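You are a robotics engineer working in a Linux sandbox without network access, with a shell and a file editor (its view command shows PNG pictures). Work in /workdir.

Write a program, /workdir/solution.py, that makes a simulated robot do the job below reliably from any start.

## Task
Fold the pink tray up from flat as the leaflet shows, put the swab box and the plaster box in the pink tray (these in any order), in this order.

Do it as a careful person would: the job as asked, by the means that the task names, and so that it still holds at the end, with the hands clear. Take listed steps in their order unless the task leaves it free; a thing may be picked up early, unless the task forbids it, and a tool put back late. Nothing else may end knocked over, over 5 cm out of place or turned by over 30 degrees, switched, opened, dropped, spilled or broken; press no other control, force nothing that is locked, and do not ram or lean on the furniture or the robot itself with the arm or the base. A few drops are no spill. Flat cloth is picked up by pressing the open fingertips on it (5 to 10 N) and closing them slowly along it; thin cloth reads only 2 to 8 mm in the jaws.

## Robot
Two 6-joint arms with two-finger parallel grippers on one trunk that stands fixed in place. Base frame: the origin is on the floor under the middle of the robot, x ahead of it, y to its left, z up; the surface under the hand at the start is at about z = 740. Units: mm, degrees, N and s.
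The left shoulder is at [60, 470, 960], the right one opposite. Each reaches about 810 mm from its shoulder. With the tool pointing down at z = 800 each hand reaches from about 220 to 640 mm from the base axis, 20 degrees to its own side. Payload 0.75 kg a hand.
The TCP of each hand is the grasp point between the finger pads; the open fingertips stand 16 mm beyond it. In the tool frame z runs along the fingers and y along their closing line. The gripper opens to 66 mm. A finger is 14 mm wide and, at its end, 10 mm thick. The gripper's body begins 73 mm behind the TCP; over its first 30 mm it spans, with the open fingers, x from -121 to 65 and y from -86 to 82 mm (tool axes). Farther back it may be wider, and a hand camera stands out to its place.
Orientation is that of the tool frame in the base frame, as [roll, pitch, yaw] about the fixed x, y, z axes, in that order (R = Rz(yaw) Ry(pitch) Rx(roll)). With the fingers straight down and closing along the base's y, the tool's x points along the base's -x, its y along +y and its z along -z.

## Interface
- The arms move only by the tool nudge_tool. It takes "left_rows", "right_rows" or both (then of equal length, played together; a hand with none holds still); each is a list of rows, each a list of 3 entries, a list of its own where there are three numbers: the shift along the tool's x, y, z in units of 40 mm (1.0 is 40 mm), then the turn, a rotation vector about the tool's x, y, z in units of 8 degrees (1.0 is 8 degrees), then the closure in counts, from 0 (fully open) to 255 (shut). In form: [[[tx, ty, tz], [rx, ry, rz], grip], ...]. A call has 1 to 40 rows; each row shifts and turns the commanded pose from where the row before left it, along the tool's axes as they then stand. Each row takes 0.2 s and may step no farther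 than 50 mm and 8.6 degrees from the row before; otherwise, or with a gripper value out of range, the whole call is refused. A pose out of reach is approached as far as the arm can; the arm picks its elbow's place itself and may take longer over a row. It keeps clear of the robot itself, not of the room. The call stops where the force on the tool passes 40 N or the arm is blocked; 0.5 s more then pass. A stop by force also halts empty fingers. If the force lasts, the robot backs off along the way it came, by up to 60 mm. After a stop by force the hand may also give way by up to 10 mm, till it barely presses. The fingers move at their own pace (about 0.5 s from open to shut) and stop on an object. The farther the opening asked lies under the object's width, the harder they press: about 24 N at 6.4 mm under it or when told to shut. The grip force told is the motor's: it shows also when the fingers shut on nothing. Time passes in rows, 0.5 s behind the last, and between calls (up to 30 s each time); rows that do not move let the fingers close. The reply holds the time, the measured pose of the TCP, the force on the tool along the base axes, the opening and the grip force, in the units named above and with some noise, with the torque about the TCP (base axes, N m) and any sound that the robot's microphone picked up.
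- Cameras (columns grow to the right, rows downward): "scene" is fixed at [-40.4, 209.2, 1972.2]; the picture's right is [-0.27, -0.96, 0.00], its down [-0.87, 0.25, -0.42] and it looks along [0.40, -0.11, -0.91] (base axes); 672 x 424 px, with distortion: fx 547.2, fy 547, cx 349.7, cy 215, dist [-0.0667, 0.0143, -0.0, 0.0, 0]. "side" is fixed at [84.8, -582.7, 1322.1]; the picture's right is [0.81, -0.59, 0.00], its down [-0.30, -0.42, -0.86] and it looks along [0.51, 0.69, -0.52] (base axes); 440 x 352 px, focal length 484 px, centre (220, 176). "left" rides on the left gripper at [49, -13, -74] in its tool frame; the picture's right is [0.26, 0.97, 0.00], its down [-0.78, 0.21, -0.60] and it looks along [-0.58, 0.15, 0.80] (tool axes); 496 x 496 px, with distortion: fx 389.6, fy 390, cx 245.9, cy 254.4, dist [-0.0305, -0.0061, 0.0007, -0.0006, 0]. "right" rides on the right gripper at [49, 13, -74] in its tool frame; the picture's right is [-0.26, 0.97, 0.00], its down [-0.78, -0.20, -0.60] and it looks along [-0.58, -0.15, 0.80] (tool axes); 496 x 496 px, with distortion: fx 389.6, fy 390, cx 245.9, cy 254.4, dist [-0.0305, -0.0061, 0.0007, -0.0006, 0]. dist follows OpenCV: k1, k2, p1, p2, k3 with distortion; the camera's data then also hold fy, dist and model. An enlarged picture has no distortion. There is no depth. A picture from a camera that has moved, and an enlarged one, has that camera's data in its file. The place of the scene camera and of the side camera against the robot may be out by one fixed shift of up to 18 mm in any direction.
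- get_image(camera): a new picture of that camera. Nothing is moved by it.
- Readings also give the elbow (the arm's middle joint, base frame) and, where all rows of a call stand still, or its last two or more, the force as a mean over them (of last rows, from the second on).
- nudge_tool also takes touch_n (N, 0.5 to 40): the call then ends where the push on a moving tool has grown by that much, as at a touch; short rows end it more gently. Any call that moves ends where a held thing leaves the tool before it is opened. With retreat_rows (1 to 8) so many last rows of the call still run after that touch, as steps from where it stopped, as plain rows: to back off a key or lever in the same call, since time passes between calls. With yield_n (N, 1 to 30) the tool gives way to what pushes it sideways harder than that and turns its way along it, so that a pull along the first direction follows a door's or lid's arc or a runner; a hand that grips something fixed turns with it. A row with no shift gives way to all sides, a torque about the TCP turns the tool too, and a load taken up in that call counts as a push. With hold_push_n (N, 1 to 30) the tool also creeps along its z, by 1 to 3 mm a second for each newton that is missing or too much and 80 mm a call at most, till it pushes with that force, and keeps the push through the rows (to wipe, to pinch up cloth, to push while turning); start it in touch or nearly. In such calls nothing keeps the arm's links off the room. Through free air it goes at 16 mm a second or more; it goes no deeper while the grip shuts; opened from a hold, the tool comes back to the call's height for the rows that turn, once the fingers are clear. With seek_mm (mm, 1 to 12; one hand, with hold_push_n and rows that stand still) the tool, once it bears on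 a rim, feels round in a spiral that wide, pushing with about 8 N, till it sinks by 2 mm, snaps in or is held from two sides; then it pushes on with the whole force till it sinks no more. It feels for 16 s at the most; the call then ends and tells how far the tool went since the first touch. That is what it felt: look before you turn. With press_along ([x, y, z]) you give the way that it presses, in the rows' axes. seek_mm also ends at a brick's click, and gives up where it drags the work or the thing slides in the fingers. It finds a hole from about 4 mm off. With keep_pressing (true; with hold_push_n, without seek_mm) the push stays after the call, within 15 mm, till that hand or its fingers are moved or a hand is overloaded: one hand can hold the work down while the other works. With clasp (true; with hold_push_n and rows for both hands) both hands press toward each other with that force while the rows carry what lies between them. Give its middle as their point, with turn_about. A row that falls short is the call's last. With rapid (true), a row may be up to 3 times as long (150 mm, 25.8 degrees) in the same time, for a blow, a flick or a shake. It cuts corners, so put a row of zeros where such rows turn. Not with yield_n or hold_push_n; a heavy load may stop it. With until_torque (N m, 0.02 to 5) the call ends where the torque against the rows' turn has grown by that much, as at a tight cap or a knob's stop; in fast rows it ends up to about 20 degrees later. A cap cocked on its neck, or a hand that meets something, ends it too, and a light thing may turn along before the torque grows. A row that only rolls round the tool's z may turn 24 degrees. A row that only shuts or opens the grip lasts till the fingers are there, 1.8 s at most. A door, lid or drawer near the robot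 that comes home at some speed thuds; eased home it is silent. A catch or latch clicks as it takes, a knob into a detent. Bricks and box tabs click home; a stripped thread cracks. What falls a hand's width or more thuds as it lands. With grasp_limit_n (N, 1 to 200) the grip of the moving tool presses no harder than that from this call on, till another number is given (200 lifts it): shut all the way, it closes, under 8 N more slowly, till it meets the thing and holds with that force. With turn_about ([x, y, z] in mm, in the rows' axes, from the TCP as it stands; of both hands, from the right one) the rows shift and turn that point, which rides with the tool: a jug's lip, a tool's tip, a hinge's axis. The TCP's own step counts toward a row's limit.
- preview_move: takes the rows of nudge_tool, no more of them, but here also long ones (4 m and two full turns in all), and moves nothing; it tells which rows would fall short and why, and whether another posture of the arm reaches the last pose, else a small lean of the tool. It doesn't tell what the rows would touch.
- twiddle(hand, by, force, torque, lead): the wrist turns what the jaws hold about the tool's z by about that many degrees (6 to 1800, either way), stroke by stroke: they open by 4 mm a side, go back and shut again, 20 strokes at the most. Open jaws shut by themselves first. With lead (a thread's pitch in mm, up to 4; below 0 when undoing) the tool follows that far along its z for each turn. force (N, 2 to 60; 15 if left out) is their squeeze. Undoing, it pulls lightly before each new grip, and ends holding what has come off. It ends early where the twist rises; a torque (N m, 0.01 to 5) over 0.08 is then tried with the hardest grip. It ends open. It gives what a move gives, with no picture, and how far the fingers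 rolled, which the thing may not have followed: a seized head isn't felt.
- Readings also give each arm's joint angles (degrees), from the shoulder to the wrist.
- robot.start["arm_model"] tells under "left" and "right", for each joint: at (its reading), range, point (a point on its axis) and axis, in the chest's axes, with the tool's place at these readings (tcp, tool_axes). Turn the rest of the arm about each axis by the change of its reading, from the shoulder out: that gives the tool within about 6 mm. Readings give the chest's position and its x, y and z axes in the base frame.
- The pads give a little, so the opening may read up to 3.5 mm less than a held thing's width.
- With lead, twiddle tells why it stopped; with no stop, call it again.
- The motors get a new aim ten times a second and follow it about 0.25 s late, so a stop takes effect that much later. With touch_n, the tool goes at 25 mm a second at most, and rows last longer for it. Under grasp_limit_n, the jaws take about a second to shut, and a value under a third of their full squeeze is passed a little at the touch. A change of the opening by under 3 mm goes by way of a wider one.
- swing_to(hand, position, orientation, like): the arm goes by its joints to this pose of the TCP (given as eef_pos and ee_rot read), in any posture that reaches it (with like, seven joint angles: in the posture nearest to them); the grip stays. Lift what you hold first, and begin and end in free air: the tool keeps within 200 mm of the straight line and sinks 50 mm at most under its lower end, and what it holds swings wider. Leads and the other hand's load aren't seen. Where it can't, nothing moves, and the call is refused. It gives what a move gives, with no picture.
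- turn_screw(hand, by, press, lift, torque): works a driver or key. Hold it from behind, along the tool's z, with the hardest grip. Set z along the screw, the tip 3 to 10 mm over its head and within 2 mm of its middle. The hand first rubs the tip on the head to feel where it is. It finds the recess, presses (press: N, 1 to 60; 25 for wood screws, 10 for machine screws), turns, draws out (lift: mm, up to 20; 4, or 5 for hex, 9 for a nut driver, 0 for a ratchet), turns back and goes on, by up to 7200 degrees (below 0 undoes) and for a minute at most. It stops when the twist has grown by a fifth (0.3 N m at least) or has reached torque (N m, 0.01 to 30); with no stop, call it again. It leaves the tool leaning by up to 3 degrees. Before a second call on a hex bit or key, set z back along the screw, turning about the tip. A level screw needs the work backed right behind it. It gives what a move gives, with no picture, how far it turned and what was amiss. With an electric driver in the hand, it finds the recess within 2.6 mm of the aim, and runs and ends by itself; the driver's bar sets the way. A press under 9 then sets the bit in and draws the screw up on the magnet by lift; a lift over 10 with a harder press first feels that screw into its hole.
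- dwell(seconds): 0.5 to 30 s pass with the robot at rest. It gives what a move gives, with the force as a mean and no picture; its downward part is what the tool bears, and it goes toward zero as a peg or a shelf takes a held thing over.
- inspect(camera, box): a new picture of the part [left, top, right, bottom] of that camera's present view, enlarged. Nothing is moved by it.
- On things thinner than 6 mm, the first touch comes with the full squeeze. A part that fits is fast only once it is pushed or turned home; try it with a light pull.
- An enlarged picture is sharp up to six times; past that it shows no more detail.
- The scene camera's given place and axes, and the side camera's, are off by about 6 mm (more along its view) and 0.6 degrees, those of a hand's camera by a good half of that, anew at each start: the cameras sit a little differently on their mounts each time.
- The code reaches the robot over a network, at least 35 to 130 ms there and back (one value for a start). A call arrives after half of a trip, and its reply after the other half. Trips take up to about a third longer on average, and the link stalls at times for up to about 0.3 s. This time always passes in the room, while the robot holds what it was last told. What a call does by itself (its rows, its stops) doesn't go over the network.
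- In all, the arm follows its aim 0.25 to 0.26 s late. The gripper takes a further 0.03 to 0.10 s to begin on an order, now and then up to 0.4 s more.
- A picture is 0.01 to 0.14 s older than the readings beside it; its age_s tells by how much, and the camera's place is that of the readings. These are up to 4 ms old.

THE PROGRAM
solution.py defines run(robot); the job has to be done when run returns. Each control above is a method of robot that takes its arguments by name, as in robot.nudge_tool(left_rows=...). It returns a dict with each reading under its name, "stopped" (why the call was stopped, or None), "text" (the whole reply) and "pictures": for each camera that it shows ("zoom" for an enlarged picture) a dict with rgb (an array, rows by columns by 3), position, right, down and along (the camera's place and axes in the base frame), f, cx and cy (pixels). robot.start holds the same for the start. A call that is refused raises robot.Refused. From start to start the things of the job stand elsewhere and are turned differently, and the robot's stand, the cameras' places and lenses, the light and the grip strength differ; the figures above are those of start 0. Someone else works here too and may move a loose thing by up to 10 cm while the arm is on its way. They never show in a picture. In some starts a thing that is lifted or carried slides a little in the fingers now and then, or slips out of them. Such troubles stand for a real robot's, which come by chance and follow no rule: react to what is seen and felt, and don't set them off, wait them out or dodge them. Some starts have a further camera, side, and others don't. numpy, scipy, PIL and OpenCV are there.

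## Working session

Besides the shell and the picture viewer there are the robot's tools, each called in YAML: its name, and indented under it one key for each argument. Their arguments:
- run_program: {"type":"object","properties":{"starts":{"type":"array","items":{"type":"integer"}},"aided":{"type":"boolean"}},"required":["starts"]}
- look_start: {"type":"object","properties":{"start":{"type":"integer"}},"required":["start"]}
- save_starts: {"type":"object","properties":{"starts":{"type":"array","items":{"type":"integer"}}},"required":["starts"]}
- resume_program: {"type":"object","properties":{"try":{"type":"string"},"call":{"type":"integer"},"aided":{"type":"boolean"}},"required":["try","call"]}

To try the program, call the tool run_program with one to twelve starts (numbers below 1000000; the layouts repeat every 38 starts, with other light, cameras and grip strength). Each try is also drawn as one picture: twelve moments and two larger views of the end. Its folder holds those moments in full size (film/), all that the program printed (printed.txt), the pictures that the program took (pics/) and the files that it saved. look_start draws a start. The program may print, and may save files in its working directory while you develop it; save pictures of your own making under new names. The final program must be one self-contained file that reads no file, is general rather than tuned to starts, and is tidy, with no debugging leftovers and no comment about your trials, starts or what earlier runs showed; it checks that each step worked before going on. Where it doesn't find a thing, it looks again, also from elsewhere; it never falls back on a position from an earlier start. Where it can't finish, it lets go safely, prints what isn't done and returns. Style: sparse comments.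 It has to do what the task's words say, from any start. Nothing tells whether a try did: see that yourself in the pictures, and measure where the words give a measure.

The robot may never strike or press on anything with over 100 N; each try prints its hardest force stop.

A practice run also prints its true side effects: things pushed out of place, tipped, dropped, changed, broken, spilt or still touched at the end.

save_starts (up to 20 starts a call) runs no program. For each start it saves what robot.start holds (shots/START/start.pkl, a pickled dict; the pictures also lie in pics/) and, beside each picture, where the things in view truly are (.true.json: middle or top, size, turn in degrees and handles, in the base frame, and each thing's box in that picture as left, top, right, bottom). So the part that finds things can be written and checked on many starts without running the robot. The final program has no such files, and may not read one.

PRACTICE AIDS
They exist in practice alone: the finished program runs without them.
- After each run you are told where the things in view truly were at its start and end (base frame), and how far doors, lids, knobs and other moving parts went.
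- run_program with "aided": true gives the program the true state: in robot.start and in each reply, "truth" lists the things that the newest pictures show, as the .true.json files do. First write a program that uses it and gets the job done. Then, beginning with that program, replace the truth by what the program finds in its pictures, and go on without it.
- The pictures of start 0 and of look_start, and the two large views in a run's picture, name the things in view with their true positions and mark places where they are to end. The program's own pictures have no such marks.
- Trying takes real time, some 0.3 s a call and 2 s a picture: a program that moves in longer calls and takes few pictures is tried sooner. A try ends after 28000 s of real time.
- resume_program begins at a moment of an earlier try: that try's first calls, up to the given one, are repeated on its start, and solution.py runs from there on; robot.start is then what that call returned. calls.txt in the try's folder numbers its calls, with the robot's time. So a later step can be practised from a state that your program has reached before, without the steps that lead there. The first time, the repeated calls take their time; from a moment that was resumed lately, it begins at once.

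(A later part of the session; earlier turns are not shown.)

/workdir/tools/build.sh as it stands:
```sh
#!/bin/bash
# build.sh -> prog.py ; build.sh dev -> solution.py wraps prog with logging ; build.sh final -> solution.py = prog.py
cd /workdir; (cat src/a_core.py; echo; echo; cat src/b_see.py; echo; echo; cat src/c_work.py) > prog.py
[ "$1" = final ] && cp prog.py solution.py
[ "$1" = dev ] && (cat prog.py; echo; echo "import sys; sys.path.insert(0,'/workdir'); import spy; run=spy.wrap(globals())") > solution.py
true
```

```bash
cd /workdir; cat src/c_work.py
```

```text
# ---------------------------------------------------------------- strokes

BENCH_X, GRIP_DEPTH, CARRY = 382, 17, 72
HAND_RIM = np.array([(-121, 0, -80), (-70, 0, -80), (65, 0, -80), (0, 86, -80), (0, -86, -80), (0, 45, -80), (0, -45, -80)])

# Outer wall, top and inner wall of a flap as it rolls over, the finger's reach along it and the jaws' slack.
ROLL = np.array([(33, 50, 11, 32, 60), (58, 50, 10, 32, 60), (80, 50, 10, 32, 60), (90, 56, 10, 32, 60),
                 (91, 78, 11, 32, 30), (91, 95, 16, 32, 12), (90, 102, 30, 33, 4), (90, 102, 45, 40, 1),
                 (89, 100, 56, 49, 0)], float)


def slope(angle):
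    return np.array([cos(angle), 0, sin(angle)])


class Hands:
    def __init__(self, body, eyes):
        self.body, self.eyes, self.move = body, eyes, body.move

    def other(self, arm):
        return self.body.on(-arm.side)

    def let_go(self):
        for _ in range(4):
            try:
                for arm in self.body.arms:
                    arm.forget()
                    if arm.opening > 0 and arm.point()[2] < TABLE + 90:
                        arm.line(opening=66)
                        arm.wait(3)
                    arm.rise(90, 8)
                self.move()
                return self.eyes.park()
            except Trouble as trouble:
                print(f'Backing off: {trouble}')
        raise Trouble('the hands do not come free')

    def press(self, arms, force, height):
        for _ in range(6):
            for arm in arms:
                at = corner(arm.pose(arm.aim)[1])
                arm.line(np.r_[arm.point(at, arm.aim)[:2], arm.point(at)[2] - .5], at=at, push=-force * Z, rows=4, step=3)
            self.move()
            if min(arm.point()[2] for arm in arms) < TABLE + height - 20:
                break
            if all(arm.force[2] > .6 * force and abs(arm.point()[2] - arm.point(q=arm.aim)[2]) < 2 for arm in arms):
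                return
        raise Trouble('the fingers do not feel what they should press on')

    def slide(self, arms, start, goal, force):
        """Moves what the fingertips press on from one pose to another."""
        at = {arm: corner(arm.pose(arm.aim)[1]) for arm in arms}
        spot = {arm: Frame(start).local(arm.point(at[arm])) for arm in arms}
        load, lag = dict.fromkeys(arms, force), dict.fromkeys(arms, 0 * Z)
        steps = int(max(np.linalg.norm(Frame(goal)(*p) - Frame(start)(*p)) for p in spot.values()) / 6) + 1
        last = Frame(start)
        for k in np.r_[.2, .5, 1:steps + 1, steps, steps]:
            frame = Frame(start[:3] + (goal[:3] - start[:3]) * k / steps)
            for arm in arms:
                way, behind = ((f(*spot[arm]) - arm.point(at[arm])) * [1, 1, 0] for f in (frame, last))
                lag[arm] = np.clip(lag[arm] + .4 * behind, -5, 5)
                load[arm] += np.clip(.5 * (1.2 * force - arm.force[2]), -5, 3)
                push = -load[arm] * Z + min(k + .5, 1.5) * .35 * force * way / (np.linalg.norm(way) + 1)
                arm.line(frame(*spot[arm]) + lag[arm], at=at[arm], push=push, rows=2)
            self.move()
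            last = frame

    def drag(self, goal):
        tray, arms = self.eyes.tray, self.body.arms
        span = 52 if tray[3:].max() > 45 else 95
        for arm in arms:
            frame, tool = Frame(tray, arm.side), Frame(LEVEL, arm.side).tool(-90, 20, -8)
            arm.swing(frame(span, 0, 85), tool, corner(tool), 0)
            arm.line(frame(span, 0, 8), at=corner(tool), step=10)
        self.move()
        self.press(arms, 10, CARD)
        first = [arm.q for arm in arms]
        self.slide(arms, tray, goal, 10)
        for arm, q in zip(arms, first):
            self.eyes.touches[arm] += [q, arm.q]
        tray[:3] = goal

    def hold(self, arm, u, v, force, *stance):
        """Pins the tray's floor; gives the tray's frame as the other arm will meet it."""
        tray = Frame(self.eyes.tray, arm.side)
        tool = tray.tool(*stance)
        at = corner(tool)
        arm.swing(tray(u, v, 85), tool, at, 0)
        arm.line(tray(u, v, 12), at=at, step=12)
        arm.line(tray(u, v, CARD), at=at, step=3)
        arm.wait(1)
        arm.line(push=-force * Z, rows=5)
        self.move()
        if arm.point(at)[2] > TABLE + 12:
            raise Trouble('the holding finger does not reach the floor')
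        return Frame(tray.pose + 2.7 * unit((tray.origin - arm.shoulder) * [1, 1, 0]), -arm.side)

    def lift_edge(self, arm, edge, tool, at, start, end, preload, aside=0, brace=4):
        """Presses the shut fingers against a cut edge and carries it up; edge(angle) is its point and direction."""
        point, way = edge(start)
        out, height = unit(way * [1, 1, 0]), point[2] - TABLE
        below = min(height + 1.5, 16) * Z
        arm.swing(np.r_[point[:2], TABLE + 80] + 9 * out, tool(start), at, 0)
        self.move()
        arm.line(point - below + 9 * out + 11 * Z, at=at, step=12)
        arm.line(point - below + 6.5 * out, at=at, step=3)
        arm.wait(1)
        self.move()
        if height < 12:
            below = (point - arm.point(at)) * Z
        arm.line(point - below, at=at, step=2, push=aside - preload * way)
        arm.wait(1)
        self.other(arm).line(push=self.other(arm).push + brace * out - .7 * aside, rows=3)
        self.move()
        for a in np.r_[start + np.arange(1, 14, 1.4), np.arange(start + 15, end, 3), end]:
            point, way = edge(a)
            arm.line(point - below, tool(a), at, push=(aside - preload * way) * np.clip((80 - a) / 45, 0, 1))
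            if start < 28 and len(arm.plan) == 14:
                self.move()
        arm.wait(1)
        self.move()

    @staticmethod
    def wall_edge(tray, end, u):
        def edge(a, radius=WALL):
            way = np.array([0, end * cos(a), sin(a)])
            return tray.world([u, end * HALF_WIDTH, CARD / 2] + radius * way), tray.axes @ way
        return edge

    def lift_wall(self, arm, end, preload):
        holder = self.other(arm)
        tray = self.hold(holder, 16, 3, 19, -105, 35, -10) if end > 0 else self.hold(holder, 8, 15, 19, -60, 41, 15)
        edge = self.wall_edge(tray, end, 16 if end > 0 else 12)

        def tool(a):
            return tray.tool(-180, np.interp(a, [30, 80], [20 if end > 0 else 12, 24]), -3 * end)

        at = corner(tool(0), -edge(0)[1] - Z)
        self.lift_edge(arm, edge, tool, at, self.eyes.tray[WALLS[end]], 72, preload, -2 * tray.axes[:, 0], 6.5)
        for a, radius in (62, 54), (48, 58), (35, 62):
            arm.line(edge(a, radius)[0], at=at, push=0 * Z, step=9)
        arm.rise(75)
        self.move()

    def fold_wall(self, arm, end, over):
        """Bends a raised wall far past upright, so that it springs back to upright."""
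        tray, start = self.hold(self.other(arm), 38, -35 * end, 13, -180, 24), self.eyes.tray[WALLS[end]]
        edge, tool = self.wall_edge(tray, end, 32), tray.tool(-180, 16, -3 * end)
        at = corner(tool, -edge(0)[1] - Z)
        self.lift_edge(arm, edge, lambda a: tool, at, start, max(start + 18, 90), 2 * (start < 50))
        for a in np.linspace(95, over, 11):
            arm.line(edge(a, 33)[0] + .8 * edge(a - 90)[1], tray.tool(-180, 16, end * (a - 110) / 6), at,
                     push=np.clip((a - 100) / 6, 0, 9) * edge(a + 90)[1])
        arm.wait(1)
        self.move()
        for a in np.linspace(over, 75, 7):
            arm.line(edge(a, 33 + (over - a) / 4)[0], at=at, push=np.clip((a - 130) / 6, 0, 9) * edge(a + 90)[1])
        arm.rise(75)
        self.move()

    def fold_ear(self, arm, end, over):
        tray, start = self.hold(self.other(arm), 48, -38 * end, 16, -180, 26), self.eyes.tray[EARS[end, arm.side]]

        def stance(a, height, gap=0):
            way = np.array([-sin(a), -end * cos(a), 0])
            tool = tray.tool(-90, 4 - 16 * way[0], np.clip(-15 * way[1], -11, 6 if end > 0 else 15))
            point = [EAR_HINGE + 42 * cos(a), end * (HALF_WIDTH - 42 * sin(a)), height] - (gap + .8) * way
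            return tray.world(point), tool, corner(tool, .035 * tray.axes @ way)

        arm.swing(*stance(start, 85, 19), opening=0)
        arm.line(*stance(start, 60, 19), step=9)
        arm.line(*stance(start, 14, 16), step=6)
        self.move()
        for a in np.linspace(start, over, int((over - start) / 7) + 2):
            arm.line(*stance(a, np.interp(a, [0, 40, 90, 165], [14, 17, 17, 8])), step=5)
            if len(arm.plan) > 13:
                self.move()
        arm.wait(1)
        self.move()
        for a in np.linspace(over, 60, 9):
            arm.line(*stance(a, 9))
        arm.rise(75)
        self.move()

    def straighten(self, arm):
        tray = self.hold(self.other(arm), 45, 0, 18, -180, 22)
        for end in 1, -1:
            tool = tray.tool(-90, 18, 4 * end)
            at = corner(tool, -end * tray.axes[:, 1]) * [1, 0, 1]
            clear = end * (HALF_WIDTH + WALL * cos(self.eyes.tray[WALLS[end]]) + 18)
            arm.swing(tray(45, clear, 75), tool, at, 0)
            arm.line(tray(45, clear, 34), at=at, step=7)
            arm.line(tray(45, 56 * end, 34), at=at, step=4)
            arm.wait(1)
            self.move()
            arm.line(tray(45, 83 * end, 34), at=at, step=7)
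            arm.rise(75)
            self.move()

    def lift_flap(self, arm, preload):
        tray, rest = self.hold(self.other(arm), -5, 0, 15, -180, 24), self.eyes.tray[FLAPS[arm.side]].cumsum()

        def edge(a):
            bent = rest + [np.interp(a, [0, 30, 75], [0, 17, 27]), np.interp(a, [0, 30, 75], [0, 24, 66]), a]
            return tray(92.3 + PANELS @ cos(bent), 0, CARD / 2 + PANELS @ sin(bent)), tray.axes @ slope(bent[2])

        out, tool = tray.axes[:, 0], tray.tool(90, -4)
        at = corner(tool, -out) * [0, 1, 1]
        self.lift_edge(arm, edge, lambda a: tool, at, 0, 75 - rest[2], preload)
        arm.line(edge(58 - rest[2])[0] + 14 * out, at=at, push=0 * Z, step=5)
        arm.rise(85)
        self.move()

    def roll_flap(self, arm):
        """One finger rolls a lifted flap over the ears, then both pinch its two walls together."""
        tray = self.hold(self.other(arm), 40, 0, 15, -180, 24)
        far, high = flap_edge(self.eyes.tray[FLAPS[arm.side]])
        foot, lead = np.array([HALF_LENGTH, 0, CARD / 2]), np.sign(-tray.axes[:, 0] @ tray.tool(90)[:, 1]) * Y

        def reach(point, lean, opening, thickness=8.5, **pace):
            arm.line(tray.world(point), tray.tool(90, lean), TIP + lead * (opening / 2 + thickness), opening, **pace)

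        def move():
            try:
                self.move()
            except Trouble as trouble:
                if 'left the tool' not in str(trouble):
                    raise

        low = max(high - 12, 8)
        arm.swing(tray(HALF_LENGTH + far + 14, 0, 85), tray.tool(90, 15), TIP + 8.5 * lead, 0)
        self.move()
        reach([HALF_LENGTH + far + 14, 0, low], 15, 0, step=7)
        reach([HALF_LENGTH + far - 4, 0, low], 15, 0, step=4)
        self.move()
        radius, first = np.hypot(far, high), np.degrees(np.arctan2(high, far))
        for k in np.linspace(0, 1, 12)[1:]:
            lean, edge = 15 - 17 * k, (radius + k * (min(radius, 83) - radius)) * slope(first + 4 + k * (58 - first))
            reach(HALF_LENGTH * X + edge - (12 - k) * slope(90 - lean), lean, 66 * np.clip(1.5 * k - .5, 0, 1))
        self.move()
        for before, after in zip(ROLL, ROLL[1:]):
            for outer, top, inner, along, slack in np.linspace(before, after, 5)[1:]:
                way = outer + top + inner
                lean = np.interp(way, [90, 130], [-2, min(10, 90 - outer)])
                apex, past = foot + PANELS[0] * slope(outer), way > 180 - lean
                point = apex + PANELS[1] * slope(outer + top) + (along - 8.5 * past) * slope(way) + .8 * slope(way - 90)
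                reach(point, lean, np.clip((apex - point) @ slope(-lean) + .8 + slack, 6, 66), 8.5 * (not past))
            move()
        arm.line(tray(EAR_HINGE, 0, 9), tray.tool(90), opening=5, rows=6)
        arm.line(opening=0)
        arm.wait(3)
        move()
        if arm.width > 7.5:
            arm.line(tray(EAR_HINGE, 0, 11), push=8 * Z, rows=4)
            arm.wait(2)
            move()
        arm.line(arm.point(), push=0 * Z, rows=2)
        arm.wait(1)
        move()
        arm.line(arm.point() - 2 * Z, push=-10 * Z, rows=4)
        arm.line(opening=4)
        arm.wait(4)
        move()
        arm.line(arm.point(), push=0 * Z, rows=3)
        arm.line(opening=10)
        arm.wait(2)
        move()
        arm.line(arm.point(q=arm.aim) - 8 * tray.axes[:, 0] + 8 * Z, opening=66, rows=3)
        arm.wait(2)
        move()
        arm.rise(85)
        self.move()

    def seat_tabs(self, arm, u, v, force):
        tray = Frame(self.eyes.tray, arm.side)
        arm.swing(tray(u, v, 80), tray.tool(-90, 2), opening=0)
        arm.line(tray(u, v, 51), step=6)
        self.move()
        self.press([arm], force, 48)
        arm.wait(2)
        self.move()
        arm.rise(75)
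        self.move()

    def hover(self, arm, name, point, tool):
        """Looks at a box from just above it and gives its pose as this hand sees it."""
        arm.swing(point + 110 * Z - 30 * tool[:, 2], tool, opening=66)
        view, box = self.eyes.from_hand(arm, point - 45 * tool[:, 2] + 15 * Z, tool), self.eyes.boxes[name]
        seen = fit_box(view, name, box)
        if view.match(name, box_shape(seen)) < .4 or np.abs(seen - box).max() > 14:
            raise Trouble(f'the {name} is not where it was')
        return seen

    def slide_box(self, name, arm, tool, goal):
        box = self.eyes.boxes[name]
        seen = self.hover(arm, name, Frame(box)(0, 0, box[5]), tool)
        top = Frame(seen)(0, 0, box[5]) - 8 * unit(Frame(goal).origin - Frame(box).origin)
        arm.line(top + 25 * Z, at=corner(tool), opening=0, rows=4)
        arm.line(top + 5 * Z, at=corner(tool), step=6)
        self.move()
        self.press([arm], 7, box[5])
        self.slide([arm], box, goal, 7)

    def grasp_poses(self, box, way, lean, slot):
        box_frame, tray, height = Frame(box), Frame(self.eyes.tray), box[5] - GRIP_DEPTH
        return ((box_frame(0, 0, height), box_frame.tool(90 * way, 0, lean * way)),
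                (tray(slot, 0, height + CARD), tray.tool(-90, 0, -lean)))

    def lower(self, arm, point, tool):
        arm.line(point + 12 * Z, tool, step=8)
        arm.line(point, step=4)
        arm.wait(1)
        self.move()
        if arm.point()[2] > point[2] + 8:
            raise Trouble('something is in the way below the hand')

    def pack(self, name, arm, *grasp):
        box = self.eyes.boxes[name]
        point, tool = self.grasp_poses(box, *grasp)[0]
        take, put = self.grasp_poses(self.hover(arm, name, point + GRIP_DEPTH * Z, tool), *grasp)
        arm.line(take[0] + (GRIP_DEPTH + 14) * Z, take[1], step=8)
        self.move()
        self.lower(arm, *take)
        arm.line(opening=box[3] - 12)
        arm.wait(4)
        self.move()
        if abs(arm.width - box[3] + 1) > 5:
            raise Trouble(f'the fingers missed the {name}')
        try:
            arm.line(take[0] + CARRY * Z, step=9)
            self.move()
            arm.swing(put[0] + CARRY * Z, put[1])
            arm.wait(1)
            self.move()
            self.lower(arm, *put)
        except Trouble:
            arm.forget()
            if arm.width > box[3] - 6:
                arm.rise(take[0][2] - TABLE + CARRY, 8)
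                arm.swing(take[0] + CARRY * Z, take[1])
                self.lower(arm, *take)
            raise
        arm.line(opening=box[3] + 6)
        arm.wait(3)
        arm.rise(80, 7)
        self.move()


# ---------------------------------------------------------------- the job

# Room on the table for the flat blank and the fingers: least u, most u and most v, on the lifting arm's side.
WORK_ROOM = np.array([(-152, 152, 117), (-228, 228, 68), (-5, 48, 143)])
SHIFTS = np.array(sorted(itertools.product(range(-200, 201, 10), repeat=2), key=np.linalg.norm)[3:])


class Job:
    def __init__(self, robot):
        self.body = Body(robot)
        self.eyes = Eyes(self.body)
        self.hands = Hands(self.body, self.eyes)
        self.to_do = ['folding the tray'] + [f'packing the {name}' for name in BOXES]

    def attempt(self, stroke, *arguments):
        try:
            stroke(*arguments)
            return True
        except Trouble as trouble:
            print(f'{stroke.__name__}: {trouble}')
            self.hands.let_go()
            return False

    def look_round(self):
        self.eyes.follow_tray()
        self.eyes.survey()

    def choose_bench(self):
        """The place for the folding: within both arms' reach and clear of the things on either side."""
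        offset = np.mean([arm.errors[12:14] for arm in self.body.arms], 0)
        band = MAP[np.abs(MAP[:, 0, 0] - offset[0] - BENCH_X - 30) < 110]
        crowd = np.minimum(self.eyes.cluttered(band + 50 * Z).sum(0), 6)

        def cost(y):
            return crowd @ np.exp((200 - np.abs(band[0, :, 1] - offset[1] - y)) / 35) + (y / 40) ** 2

        y = min(np.r_[-90:-19:5, 20:101:5], key=cost)
        self.bench, self.lifter = np.r_[offset + [BENCH_X, y], -90], self.body.on(-y)

    def room(self, box, tray):
        u, v = Frame(tray, self.lifter.side).local(footprint(box)).T[:2, :, None]
        return np.max([WORK_ROOM[:, 0] - u, u - WORK_ROOM[:, 1], np.abs(v) - WORK_ROOM[:, 2]], 0).min()

    def taken(self, points, name):
        """Which points lie in the other box or in the tray's walls."""
        other = next(box for key, box in self.eyes.boxes.items() if key != name)
        hit = (np.abs(Frame(other).local(points)[:, :2]) < other[3:5] / 2).all(1)
        if self.eyes.tray[3:].max() < 45:
            return hit
        reach = np.abs(Frame(self.eyes.tray).local(points)[:, :2])
        return hit | ((reach < [HALF_LENGTH + 4, HALF_WIDTH + 6]).all(1) & (reach > [INSIDE - 1, HALF_WIDTH - 3]).any(1))

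    def shift_box(self, name, good):
        """Slides a box to the nearest free place that is good."""
        box = self.eyes.boxes[name]

        def blocked(box):
            points = footprint(box, 4)
            return (self.taken(points, name) | self.eyes.cluttered(points)).sum()

        for shift in SHIFTS:
            goal = box + np.r_[shift, np.zeros(4)]
            path = np.linspace(box, goal, int(np.linalg.norm(shift) / 15) + 2)
            if blocked(goal) or not good(goal) or max(map(blocked, path)) > blocked(box):
                continue
            tops = [Frame(place)(0, 0, box[5]) for place in (box, goal)]
            for lean, arm in itertools.product(range(6, 48, 3), self.body.arms):
                way = arm.shoulder - tops[0]
                tool = Frame([0, 0, np.degrees(np.arctan2(way[1], way[0]))]).tool(0, lean)
                if all(arm.reaches(arm.solve(top, tool, give=0), 5) for top in tops):
                    self.attempt(self.hands.slide_box, name, arm, tool, goal)
                    self.look_round()
                    return True
        return False

    def clear_room(self, tray, margin=0):
        for _ in range(8):
            in_way = [name for name, box in self.eyes.boxes.items() if self.room(box, tray) < margin]
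            if not any(self.shift_box(name, lambda box: self.room(box, tray) > margin + wish)
                       for wish in (10, 4) for name in in_way):
                return

    def bring_to_bench(self):
        for _ in range(5):
            self.clear_room(self.bench, 4)
            miss = self.eyes.tray[:3] - self.bench
            if -5 < miss[0] < 8 and abs(miss[1]) < 18 and abs(miss[2]) < 4 and self.eyes.touches[self.lifter]:
                return
            self.attempt(self.hands.drag, self.bench)
            self.look_round()
        raise Trouble('the blank does not stay where it can be folded')

    def stroke(self, stroke, *arguments, scans=(), peek=None):
        """Clears the room for a stroke on the tray, makes it and sees what came of it."""
        if (np.abs(self.eyes.tray[:3] - self.bench) > [38, 45, 10]).any() or self.eyes.tray[0] < self.bench[0] - 9:
            self.bring_to_bench()
        if self.eyes.tray[WALLS[1]] < 45:
            self.clear_room(self.eyes.tray.copy(), -3)
        worked, slant = self.attempt(stroke, *arguments), None
        if peek:
            arm, spot, heading = peek
            tray = Frame(self.eyes.tray, arm.side)
            self.eyes.aside(self.hands.other(arm))
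            slant = self.eyes.peek(arm, tray(*spot), tray.tool(heading))
        self.eyes.follow_tray(scans, slant)
        if not worked:
            self.eyes.survey()

    def raise_wall(self, end):
        hinge, ears = WALLS[end], [EARS[end, side] for side in SIGNS]
        scans = [(hinge, np.arange(0, 101, 5))]
        peek = self.hands.other(self.lifter), (90, 60 * end, 0), -15
        preloads = itertools.cycle((6, 3, 9, 5, 8, 1) if end > 0 else (10, 13, 8, 11, 6))
        over = 178 if end > 0 else 168
        for _ in range(10):
            angle = self.eyes.tray[hinge]
            if angle > (79 if over < 190 else 73):
                return
            if angle < 19:
                self.stroke(self.hands.lift_wall, self.lifter, end, next(preloads), scans=scans, peek=peek)
                continue
            over = min(over + (88 - angle) * (angle > 60), 192)
            self.stroke(self.hands.fold_wall, self.lifter, end, over, peek=peek,
                        scans=scans + [(ears, [(a, a) for a in range(-40, 11, 8)])])
        raise Trouble('a long wall does not stay up')

    def tuck_ear(self, side, end):
        hinge, over = EARS[end, side], 170
        for _ in range(5):
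            angle = self.eyes.tray[hinge]
            if angle > 78:
                return
            over = min(over + (90 - angle) * (angle > 50), 184)
            self.stroke(self.hands.fold_ear, self.body.on(side), end, over, scans=[(hinge, np.arange(-40, 131, 6))])
        raise Trouble('an ear does not stay in')

    def close_side(self, side):
        arm, hinges, clicks = self.body.on(side), FLAPS[side], self.body.clicks
        look = dict(scans=[(hinges, FLAP_STATES)], peek=(arm, (140, 0, 0), 90))
        preloads = itertools.cycle((9, 7, 11, 5, 13))
        presses = [(86, 0, 14), (84, 30, 18), (84, -30, 18), (82, 0, 24), (88, 0, 24)]
        for _ in range(14):
            angles = self.eyes.tray[hinges]
            if angles.sum() < 200 and flap_edge(angles)[1] < 14:
                self.stroke(self.hands.lift_flap, arm, next(preloads), **look)
            elif angles.sum() < 200:
                self.stroke(self.hands.roll_flap, arm, **look)
            elif self.body.clicks >= clicks + 2:
                return
            elif presses:
                self.stroke(self.hands.seat_tabs, arm, *presses.pop(0), scans=look['scans'])
            else:
                return print('The tabs of one side were not heard to click home.')
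        raise Trouble('a side does not close')

    def fold(self):
        self.eyes.park()
        self.eyes.find_tray()
        self.eyes.gauge()
        self.eyes.calibrate(False)
        self.look_round()
        self.choose_bench()
        self.bring_to_bench()
        self.eyes.calibrate(True)
        self.bench[0] = BENCH_X + np.mean([arm.errors[12] for arm in self.body.arms])
        self.bring_to_bench()
        for end in SIGNS:
            self.raise_wall(end)
        for side, end in itertools.product((1, -1), repeat=2):
            self.tuck_ear(side, end)
        for _ in range(3):
            self.stroke(self.hands.straighten, self.lifter)
            if min(self.eyes.tray[list(WALLS.values())]) > 78:
                break
        for side in 1, -1:
            self.close_side(side)

    def stowed(self, name):
        corners = Frame(self.eyes.tray).local(footprint(self.eyes.boxes[name]))
        return (np.abs(corners[:, :2]) < [INSIDE + 6, HALF_WIDTH + 6]).all()

    def slots(self, name):
        """Where along the tray a box and the fingers round it have room."""
        other = next(key for key in BOXES if key != name)
        if not self.stowed(other):
            return [-38, 38]
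        u = Frame(self.eyes.tray).local(footprint(self.eyes.boxes[other]))[:, 0]
        gaps = (-INSIDE, u.min()), (u.max(), INSIDE)
        return [(low + high) / 2 for low, high in gaps if high - low > self.eyes.boxes[name][3] + 24]

    def grasps(self, name, box):
        """Ways to take a box and set it into the tray, each with its cost."""
        fingers = Frame(box).world(np.array(list(itertools.product((-47, -40, -33, 33, 40, 47), (-11, 11), [0]))))
        if self.taken(fingers, name).any():
            return
        for arm, way, slot in itertools.product(self.body.arms, SIGNS, self.slots(name)):
            for lean in range(0, 36, 5):
                poses = self.hands.grasp_poses(box, way, lean, slot)
                joints = [arm.solve(*pose, give=7) for pose in poses]
                if all(arm.reaches(q, 2) for q in joints):
                    tilts = [np.linalg.norm(turn_of(arm.pose(q)[1].T @ tool)) for q, (_, tool) in zip(joints, poses)]
                    rim = poses[0][0] + (HAND_RIM - TIP) @ poses[0][1].T
                    risk = self.eyes.cluttered(rim[rim[:, 2] < TABLE + 150]).sum()
                    yield lean + 3 * sum(tilts) + 8 * risk + 12 * (slot * arm.side < 0), arm, way, lean, slot

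    def pack(self):
        self.look_round()
        for _ in range(12):
            outside = [name for name in BOXES if not self.stowed(name)]
            self.to_do = [f'packing the {name}' for name in outside]
            if not outside:
                return
            names = outside if self.slots(outside[0]) else [name for name in BOXES if name not in outside]
            ways = [(cost, name, *way) for name in names for cost, *way in self.grasps(name, self.eyes.boxes[name])]
            if ways:
                name, *way = min(ways, key=lambda way: way[0])[1:]
                if not self.attempt(self.hands.pack, name, *way):
                    self.eyes.fallen.add(name)
                self.look_round()
            elif not any(self.shift_box(name, lambda box: any(way[0] < 50 for way in self.grasps(name, box)))
                         for name in names):
                break
        raise Trouble('a box cannot be brought into the tray')


def run(robot):
    job = Job(robot)
    try:
        job.fold()
        job.to_do.pop(0)
        job.pack()
        print('The tray is folded and holds both boxes.')
    except Trouble as trouble:
        print(f'Stopped because {trouble}. Not done: {", ".join(job.to_do)}.')
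        try:
            job.hands.let_go()
        except Trouble as trouble:
            print(f'At the end {trouble}.')
```

```bash
cd /workdir; cat spy.py; tools/build.sh dev
```

```text
"""practice harness: log.txt (one line per stroke/look) and calls.log (one line per move)"""
import sys,time,pickle
import numpy as np
N='front wall,back wall,left front ear,right front ear,left back ear,right back ear,left outer wall,left wall top,left inner wall,right outer wall,right wall top,right inner wall'.split(',')
KEYS=('time','left_','right_','chest','left joints','right joints','stops so far')
def f(a,d=0): return '['+' '.join(f'{x:.{d}f}' for x in np.ravel(a))+']'
class Spy:
    def __init__(s,r): s._r=r; s.n=0; s.start=r.start; s.Refused=r.Refused; s.T={}; s.t=0; s.note(r.start)
    def note(s,r):
        s.now={t['name'].replace('pink tray ','').replace('pink ',''):t for t in r.get('truth',[])}; s.T.update(s.now); s.t=r.get('time',s.t)
    def __getattr__(s,k):
        def g(**kw):
            r=getattr(s._r,k)(**kw); s.n+=1; s.note(r)
            ex=' / '.join(l for l in r['text'].split('\n') if not l.startswith(KEYS))
            if (k=='nudge_tool' and ex) or 'heard' in ex or r['stopped']: print('  TEXT',s.n,ex[:200],r['stopped'])
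            return r
        return g
    def pose(s):
        if 'tray' not in s.T: return np.zeros(3)
        t=s.T['tray']; c=np.array(t['centre'][:2]); y=t['yaw']; y=y if y<0 else y-180
        a=np.radians(y); u=np.array([np.cos(a),np.sin(a)]); num=den=0
        for n,p in s.now.items():
            if 'wall' in n and ('left' in n or 'right' in n) and 'pivot' in p and 'tray' in s.now:
                d=np.array(p['pivot'][:2])-c; l=d@u; num+=l*(u[0]*d[1]-u[1]*d[0]); den+=l*l
        return np.r_[c,y+(np.degrees(num/den) if den else 0)]
    def angles(s): return np.array([s.T.get(n,{}).get('now',0) for n in N])
    def box(s,n):
        t=s.T.get(n); return np.r_[t['centre'],t['yaw']%180,t['tilt']] if t else np.zeros(5)
def wrap(g):
    run,Body,Job,Eyes,Frame=(g[k] for k in('run','Body','Job','Eyes','Frame')); S={}
    def patch(c,name,new):
        old=getattr(c,name); setattr(c,name,lambda *a,**k:new(old,*a,**k))
    def init(old,job,robot): old(job,robot); S['job']=job
    def move(old,body):
        busy=[a for a in body.arms if a.plan]; fr=sys._getframe(2)
        if fr.f_code.co_name=='move': fr=fr.f_back
        try: old(body)
        finally:
            r=S['r']; T=Frame(S['job'].eyes.tray); A=r.angles()
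            if busy:
                S['log'].write(f"{r.n} {fr.f_code.co_name}:{fr.f_lineno} "+' '.join(f"{a.name[0]}{f(T.local(a.point()))} e{f((a.point()-a.point(q=a.aim))@T.axes)} F{f(-a.force@T.axes)} w{a.width:.0f}" for a in busy)+f" | {f(r.pose())} {f(A)}"+''.join(' '+f(r.box(n)) for n in('swab box','plaster box') if n in r.now and S.get('name') in('pack','slide_box'))+'\n')
                S['trace'].append(A)
    def attempt(old,job,stroke,*args):
        S['trace']=[]; S['name']=stroke.__name__; r=S['r']; n=r.n
        ok=old(job,stroke,*args); tr=np.array(S['trace'] or [r.angles()]); ch=np.flatnonzero(np.ptp(tr,axis=0)>9)
        print(f"{n}-{r.n} t{r.t:.0f} {stroke.__name__}",*[a.name if hasattr(a,'name') else f(a) if np.ndim(a)==1 else '' if np.ndim(a) else a if isinstance(a,str) else f'{a:.0f}' for a in args],'' if ok else 'FAILED',' '.join(''.join(w[0] for w in N[i].split()).upper()+f'^{tr[:,i].max():.0f}' for i in ch))
        return ok
    def fit_tray(old,e,*a):
        ok=old(e,*a); r=S['r']; d=e.tray[3:]-r.angles()
        print(f"    see {f(e.tray[:3])} d{f(e.tray[:3]-r.pose(),1)} "+(f"true{f(r.angles())} "+' '.join(f'{i}:{x:+.0f}' for i,x in enumerate(d) if abs(x)>4) if r.T else f(e.tray[3:]))+f" m{S.get('m',0):.2f}",'' if ok else 'NOMATCH'); return ok
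    def match(old,v,*a): S['m']=old(v,*a); S.setdefault('ms',{})[a[0]]=S['m']; return S['m']
    def survey(old,e):
        old(e); r=S['r']; off=(e.tray[:3]-r.pose())[:2]
        print('    boxes',*[f"{f(b)} m{S['ms'][n]:.2f}"+(f" d{f(np.r_[b[:2]-off-r.box(n)[:2],(b[2]-r.box(n)[3]+90)%180-90])} z{r.box(n)[2]:.0f} t{r.box(n)[4]:.0f}" if r.T else '') for n,b in e.boxes.items()])
    def hover(old,h,arm,name,*a):
        b=old(h,arm,name,*a); print(f"    hover d{f((b-h.eyes.boxes[name])[:3],1)} m{S['m']:.2f}"); return b
    def bench(old,job): old(job); print('bench',f(job.bench),job.lifter.name,'shift',f(job.eyes.shift))
    fe=g['fit_errors']
    def fit_errors(arm,sights,touches):
        e=fe(arm,sights,touches); print('  cal',arm.name,len(sights),None if e is None else f"off{f(e[:6],1)} sag{f(e[7:11],2)} bp{f(e[12:15],1)} mp{f(e[15:18],1)}"); return e
    g['fit_errors']=fit_errors
    for c,n,new in((Job,'__init__',init),(Body,'move',move),(Job,'attempt',attempt),(Eyes,'fit_tray',fit_tray),(g['View'],'match',match),(Eyes,'survey',survey),(g['Hands'],'hover',hover),(Job,'choose_bench',bench)): patch(c,n,new)
    def spied(robot):
        out=sys.stdout; sys.stdout=open('log.txt','w',buffering=1); S.update(r=Spy(robot),log=open('calls.log','w',buffering=1),trace=[]); t=time.time()
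        try: run(S['r'])
        finally: print(f"END calls {S['r'].n} t{S['r'].t:.0f} real {time.time()-t:.0f} cpu {time.process_time():.0f} clicks {S['job'].body.clicks}"); sys.stdout=out
    spied.S=S
    return spied
```

run_program:
  starts: [0,1]
  aided: true

```text
start 0: the program ran to its end; ended at 1191 s after 395 calls; force stops 0; side effects: none; picture: runs/056_start0/film.png
truly, at the start (base frame, mm): pink tray middle [391.0, 92.0, 741.0], turned -112.0 degrees; swab box middle [544.0, 10.0, 758.0], turned 144.0 degrees; pink tray inside top [394.0, 90.0, 742.0], turned -112.0 degrees; plaster box middle [542.0, -135.0, 758.0], turned -24.0 degrees; sale burst middle [479.0, 375.0, 812.0], turned -90.0 degrees; pink tray left inner wall middle [454.0, 245.0, 741.0], turned to 0.0 degrees (shut 90.0, open 0.0); pink tray left wall top middle [444.0, 221.0, 741.0], turned to 0.0 degrees (shut 90.0, open 0.0); pink tray left outer wall middle [434.0, 197.0, 741.0], turned to 0.0 degrees (shut 90.0, open 0.0); pink tray left front ear middle [358.0, 230.0, 741.0], turned to 0.0 degrees (shut 90.0, open 0.0); pink tray left back ear middle [511.0, 166.0, 741.0], turned to 0.0 degrees (shut 90.0, open 0.0); figure two tile middle [286.0, 403.0, 776.0], turned -90.0 degrees; pink tray front wall middle [312.0, 124.0, 741.0], turned to 0.0 degrees (shut 90.0, open 0.0); pink tray right inner wall middle [327.0, -62.0, 741.0], turned to 0.0 degrees (shut 90.0, open 0.0); pink tray back wall middle [469.0, 59.0, 741.0], turned to -0.0 degrees (shut 90.0, open 0.0); pink tray right wall top middle [337.0, -38.0, 741.0], turned to 0.0 degrees (shut 90.0, open 0.0); pink tray right outer wall middle [347.0, -14.0, 741.0], turned to 0.0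 degrees (shut 90.0, open 0.0)
truly, at the end (base frame, mm): pink tray middle [391.0, 18.0, 741.0], turned -91.0 degrees; swab box middle [565.0, -10.0, 758.0], turned 143.0 degrees; pink tray inside top [395.0, 18.0, 742.0], turned -91.0 degrees; plaster box middle [542.0, -135.0, 758.0], turned -24.0 degrees; figure two tile middle [286.0, 403.0, 776.0], turned -90.0 degrees; yellow lane ticket middle [287.0, -452.0, 766.0], turned -90.0 degrees; figure seven tile middle [286.0, 470.0, 776.0], turned -90.0 degrees; black lane ticket middle [287.0, -527.0, 766.0], turned -90.0 degrees; black travel pack middle [427.0, -370.0, 776.0], turned 94.0 degrees; sale burst middle [479.0, 375.0, 812.0], turned -90.0 degrees; yellow travel pack middle [422.0, -485.0, 776.0], turned -85.0 degrees; figure rail middle [392.0, 570.0, 759.0], turned -88.0 degrees; pink tray left inner wall middle [393.0, 182.0, 755.0], turned to -1.0 degrees (shut 90.0, open 0.0); white travel pack middle [532.0, -370.0, 776.0], turned -87.0 degrees; blue travel pack middle [527.0, -485.0, 776.0], turned -94.0 degrees; pink tray left wall top middle [392.0, 158.0, 748.0], turned to 9.1 degrees (shut 90.0, open 0.0)
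truly, parts that move: pink tray left inner wall turns from 90 (shut) to 0 (open) degrees: 0 at the start, -1.4 to 14.2 on the way, -1 at the end; pink tray left wall top turns from 90 (shut) to 0 (open) degrees: 0 at the start, 0 to 30.3 on the way, 9.1 at the end; pink tray left outer wall turns from 90 (shut) to 0 (open) degrees: 0 at the start, 0 to 26.8 on the way, 8.1 at the end; pink tray left front ear turns from 90 (shut) to 0 (open) degrees: 0 at the start, -44.9 to 169.6 on the way, 83.1 at the end; pink tray left back ear turns from 90 (shut) to 0 (open) degrees: 0 at the start, -28.4 to 168.7 on the way, 79.6 at the end; pink tray front wall turns from 90 (shut) to 0 (open) degrees: 0 at the start, 0 to 156.3 on the way, 84.6 at the end; pink tray right inner wall turns from 90 (shut) to 0 (open) degrees: 0 at the start, -0.2 to 104.7 on the way, 89.7 at the end; pink tray back wall turns from 90 (shut) to 0 (open) degrees: -0 at the start, -0 to 151.4 on the way, 84.6 at the end

start 1: the program ran to its end; ended at 1114 s after 349 calls; force stops 0; side effects: none; picture: runs/056_start1/film.png
truly, at the start (base frame, mm): pink tray middle [359.0, 70.0, 741.0], turned -70.0 degrees; swab box middle [532.0, 4.0, 758.0], turned -9.0 degrees; pink tray inside top [363.0, 71.0, 742.0], turned -70.0 degrees; plaster box middle [559.0, -166.0, 758.0], turned 4.0 degrees; pink tray left outer wall middle [320.0, 177.0, 741.0], turned to 0.0 degrees (shut 90.0, open 0.0); pink tray left wall top middle [312.0, 202.0, 741.0], turned to 0.0 degrees (shut 90.0, open 0.0); pink tray left front ear middle [242.0, 149.0, 741.0], turned to 0.0 degrees (shut 90.0, open 0.0); pink tray left back ear middle [398.0, 206.0, 741.0], turned to 0.0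 degrees (shut 90.0, open 0.0); pink tray left inner wall middle [303.0, 225.0, 741.0], turned to 0.0 degrees (shut 90.0, open 0.0); pink tray front wall middle [280.0, 41.0, 741.0], turned to 0.0 degrees (shut 90.0, open 0.0); pink tray back wall middle [439.0, 99.0, 741.0], turned to -0.0 degrees (shut 90.0, open 0.0); sale burst middle [480.0, 325.0, 812.0], turned -90.0 degrees; pink tray right outer wall middle [399.0, -38.0, 741.0], turned to 0.0 degrees (shut 90.0, open 0.0); figure two tile middle [287.0, 352.0, 776.0], turned -90.0 degrees; pink tray right front ear middle [321.0, -67.0, 741.0], turned to 0.0 degrees (shut 90.0, open 0.0); pink tray right back ear middle [477.0, -10.0, 741.0], turned to 0.0 degrees (shut 90.0, open 0.0)
truly, at the end (base frame, mm): pink tray middle [417.0, -63.0, 741.0], turned -86.0 degrees; swab box middle [562.0, 45.0, 758.0], turned -8.0 degrees; pink tray inside top [421.0, -63.0, 742.0], turned -86.0 degrees; plaster box middle [559.0, -166.0, 758.0], turned 4.0 degrees; figure seven tile middle [287.0, 419.0, 776.0], turned -90.0 degrees; figure two tile middle [287.0, 352.0, 776.0], turned -90.0 degrees; figure zero tile middle [287.0, 487.0, 776.0], turned -90.0 degrees; yellow lane ticket middle [287.0, -502.0, 766.0], turned -90.0 degrees; black travel pack middle [427.0, -420.0, 776.0], turned 94.0 degrees; sale burst middle [480.0, 325.0, 812.0], turned -90.0 degrees; black lane ticket middle [287.0, -577.0, 766.0], turned -90.0 degrees; yellow travel pack middle [422.0, -535.0, 776.0], turned -85.0 degrees; figure rail middle [392.0, 520.0, 759.0], turned -88.0 degrees; pink tray right inner wall middle [429.0, -227.0, 756.0], turned to -1.2 degrees (shut 90.0, open 0.0); white travel pack middle [532.0, -420.0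, 776.0], turned -87.0 degrees; pink tray right wall top middle [427.0, -203.0, 748.0], turned to 11.5 degrees (shut 90.0, open 0.0)
truly, parts that move: pink tray left outer wall turns from 90 (shut) to 0 (open) degrees: 0 at the start, 0 to 1 on the way, 0.4 at the end; pink tray left wall top turns from 90 (shut) to 0 (open) degrees: 0 at the start, 0 to 0.3 on the way, 0.1 at the end; pink tray left front ear turns from 90 (shut) to 0 (open) degrees: 0 at the start, -48.1 to 163.2 on the way, 87 at the end; pink tray left back ear turns from 90 (shut) to 0 (open) degrees: 0 at the start, -29.2 to 169 on the way, 89.5 at the end; pink tray left inner wall turns from 90 (shut) to 0 (open) degrees: 0 at the start, 0 to 0.1 on the way, -0 at the end; pink tray front wall turns from 90 (shut) to 0 (open) degrees: 0 at the start, 0 to 156.9 on the way, 82.1 at the end; pink tray back wall turns from 90 (shut) to 0 (open) degrees: -0 at the start, -0 to 151.6 on the way, 80.5 at the end; pink tray right outer wall turns from 90 (shut) to 0 (open) degrees: 0 at the start, 0 to 28.4 on the way, 7.9 at the end
```

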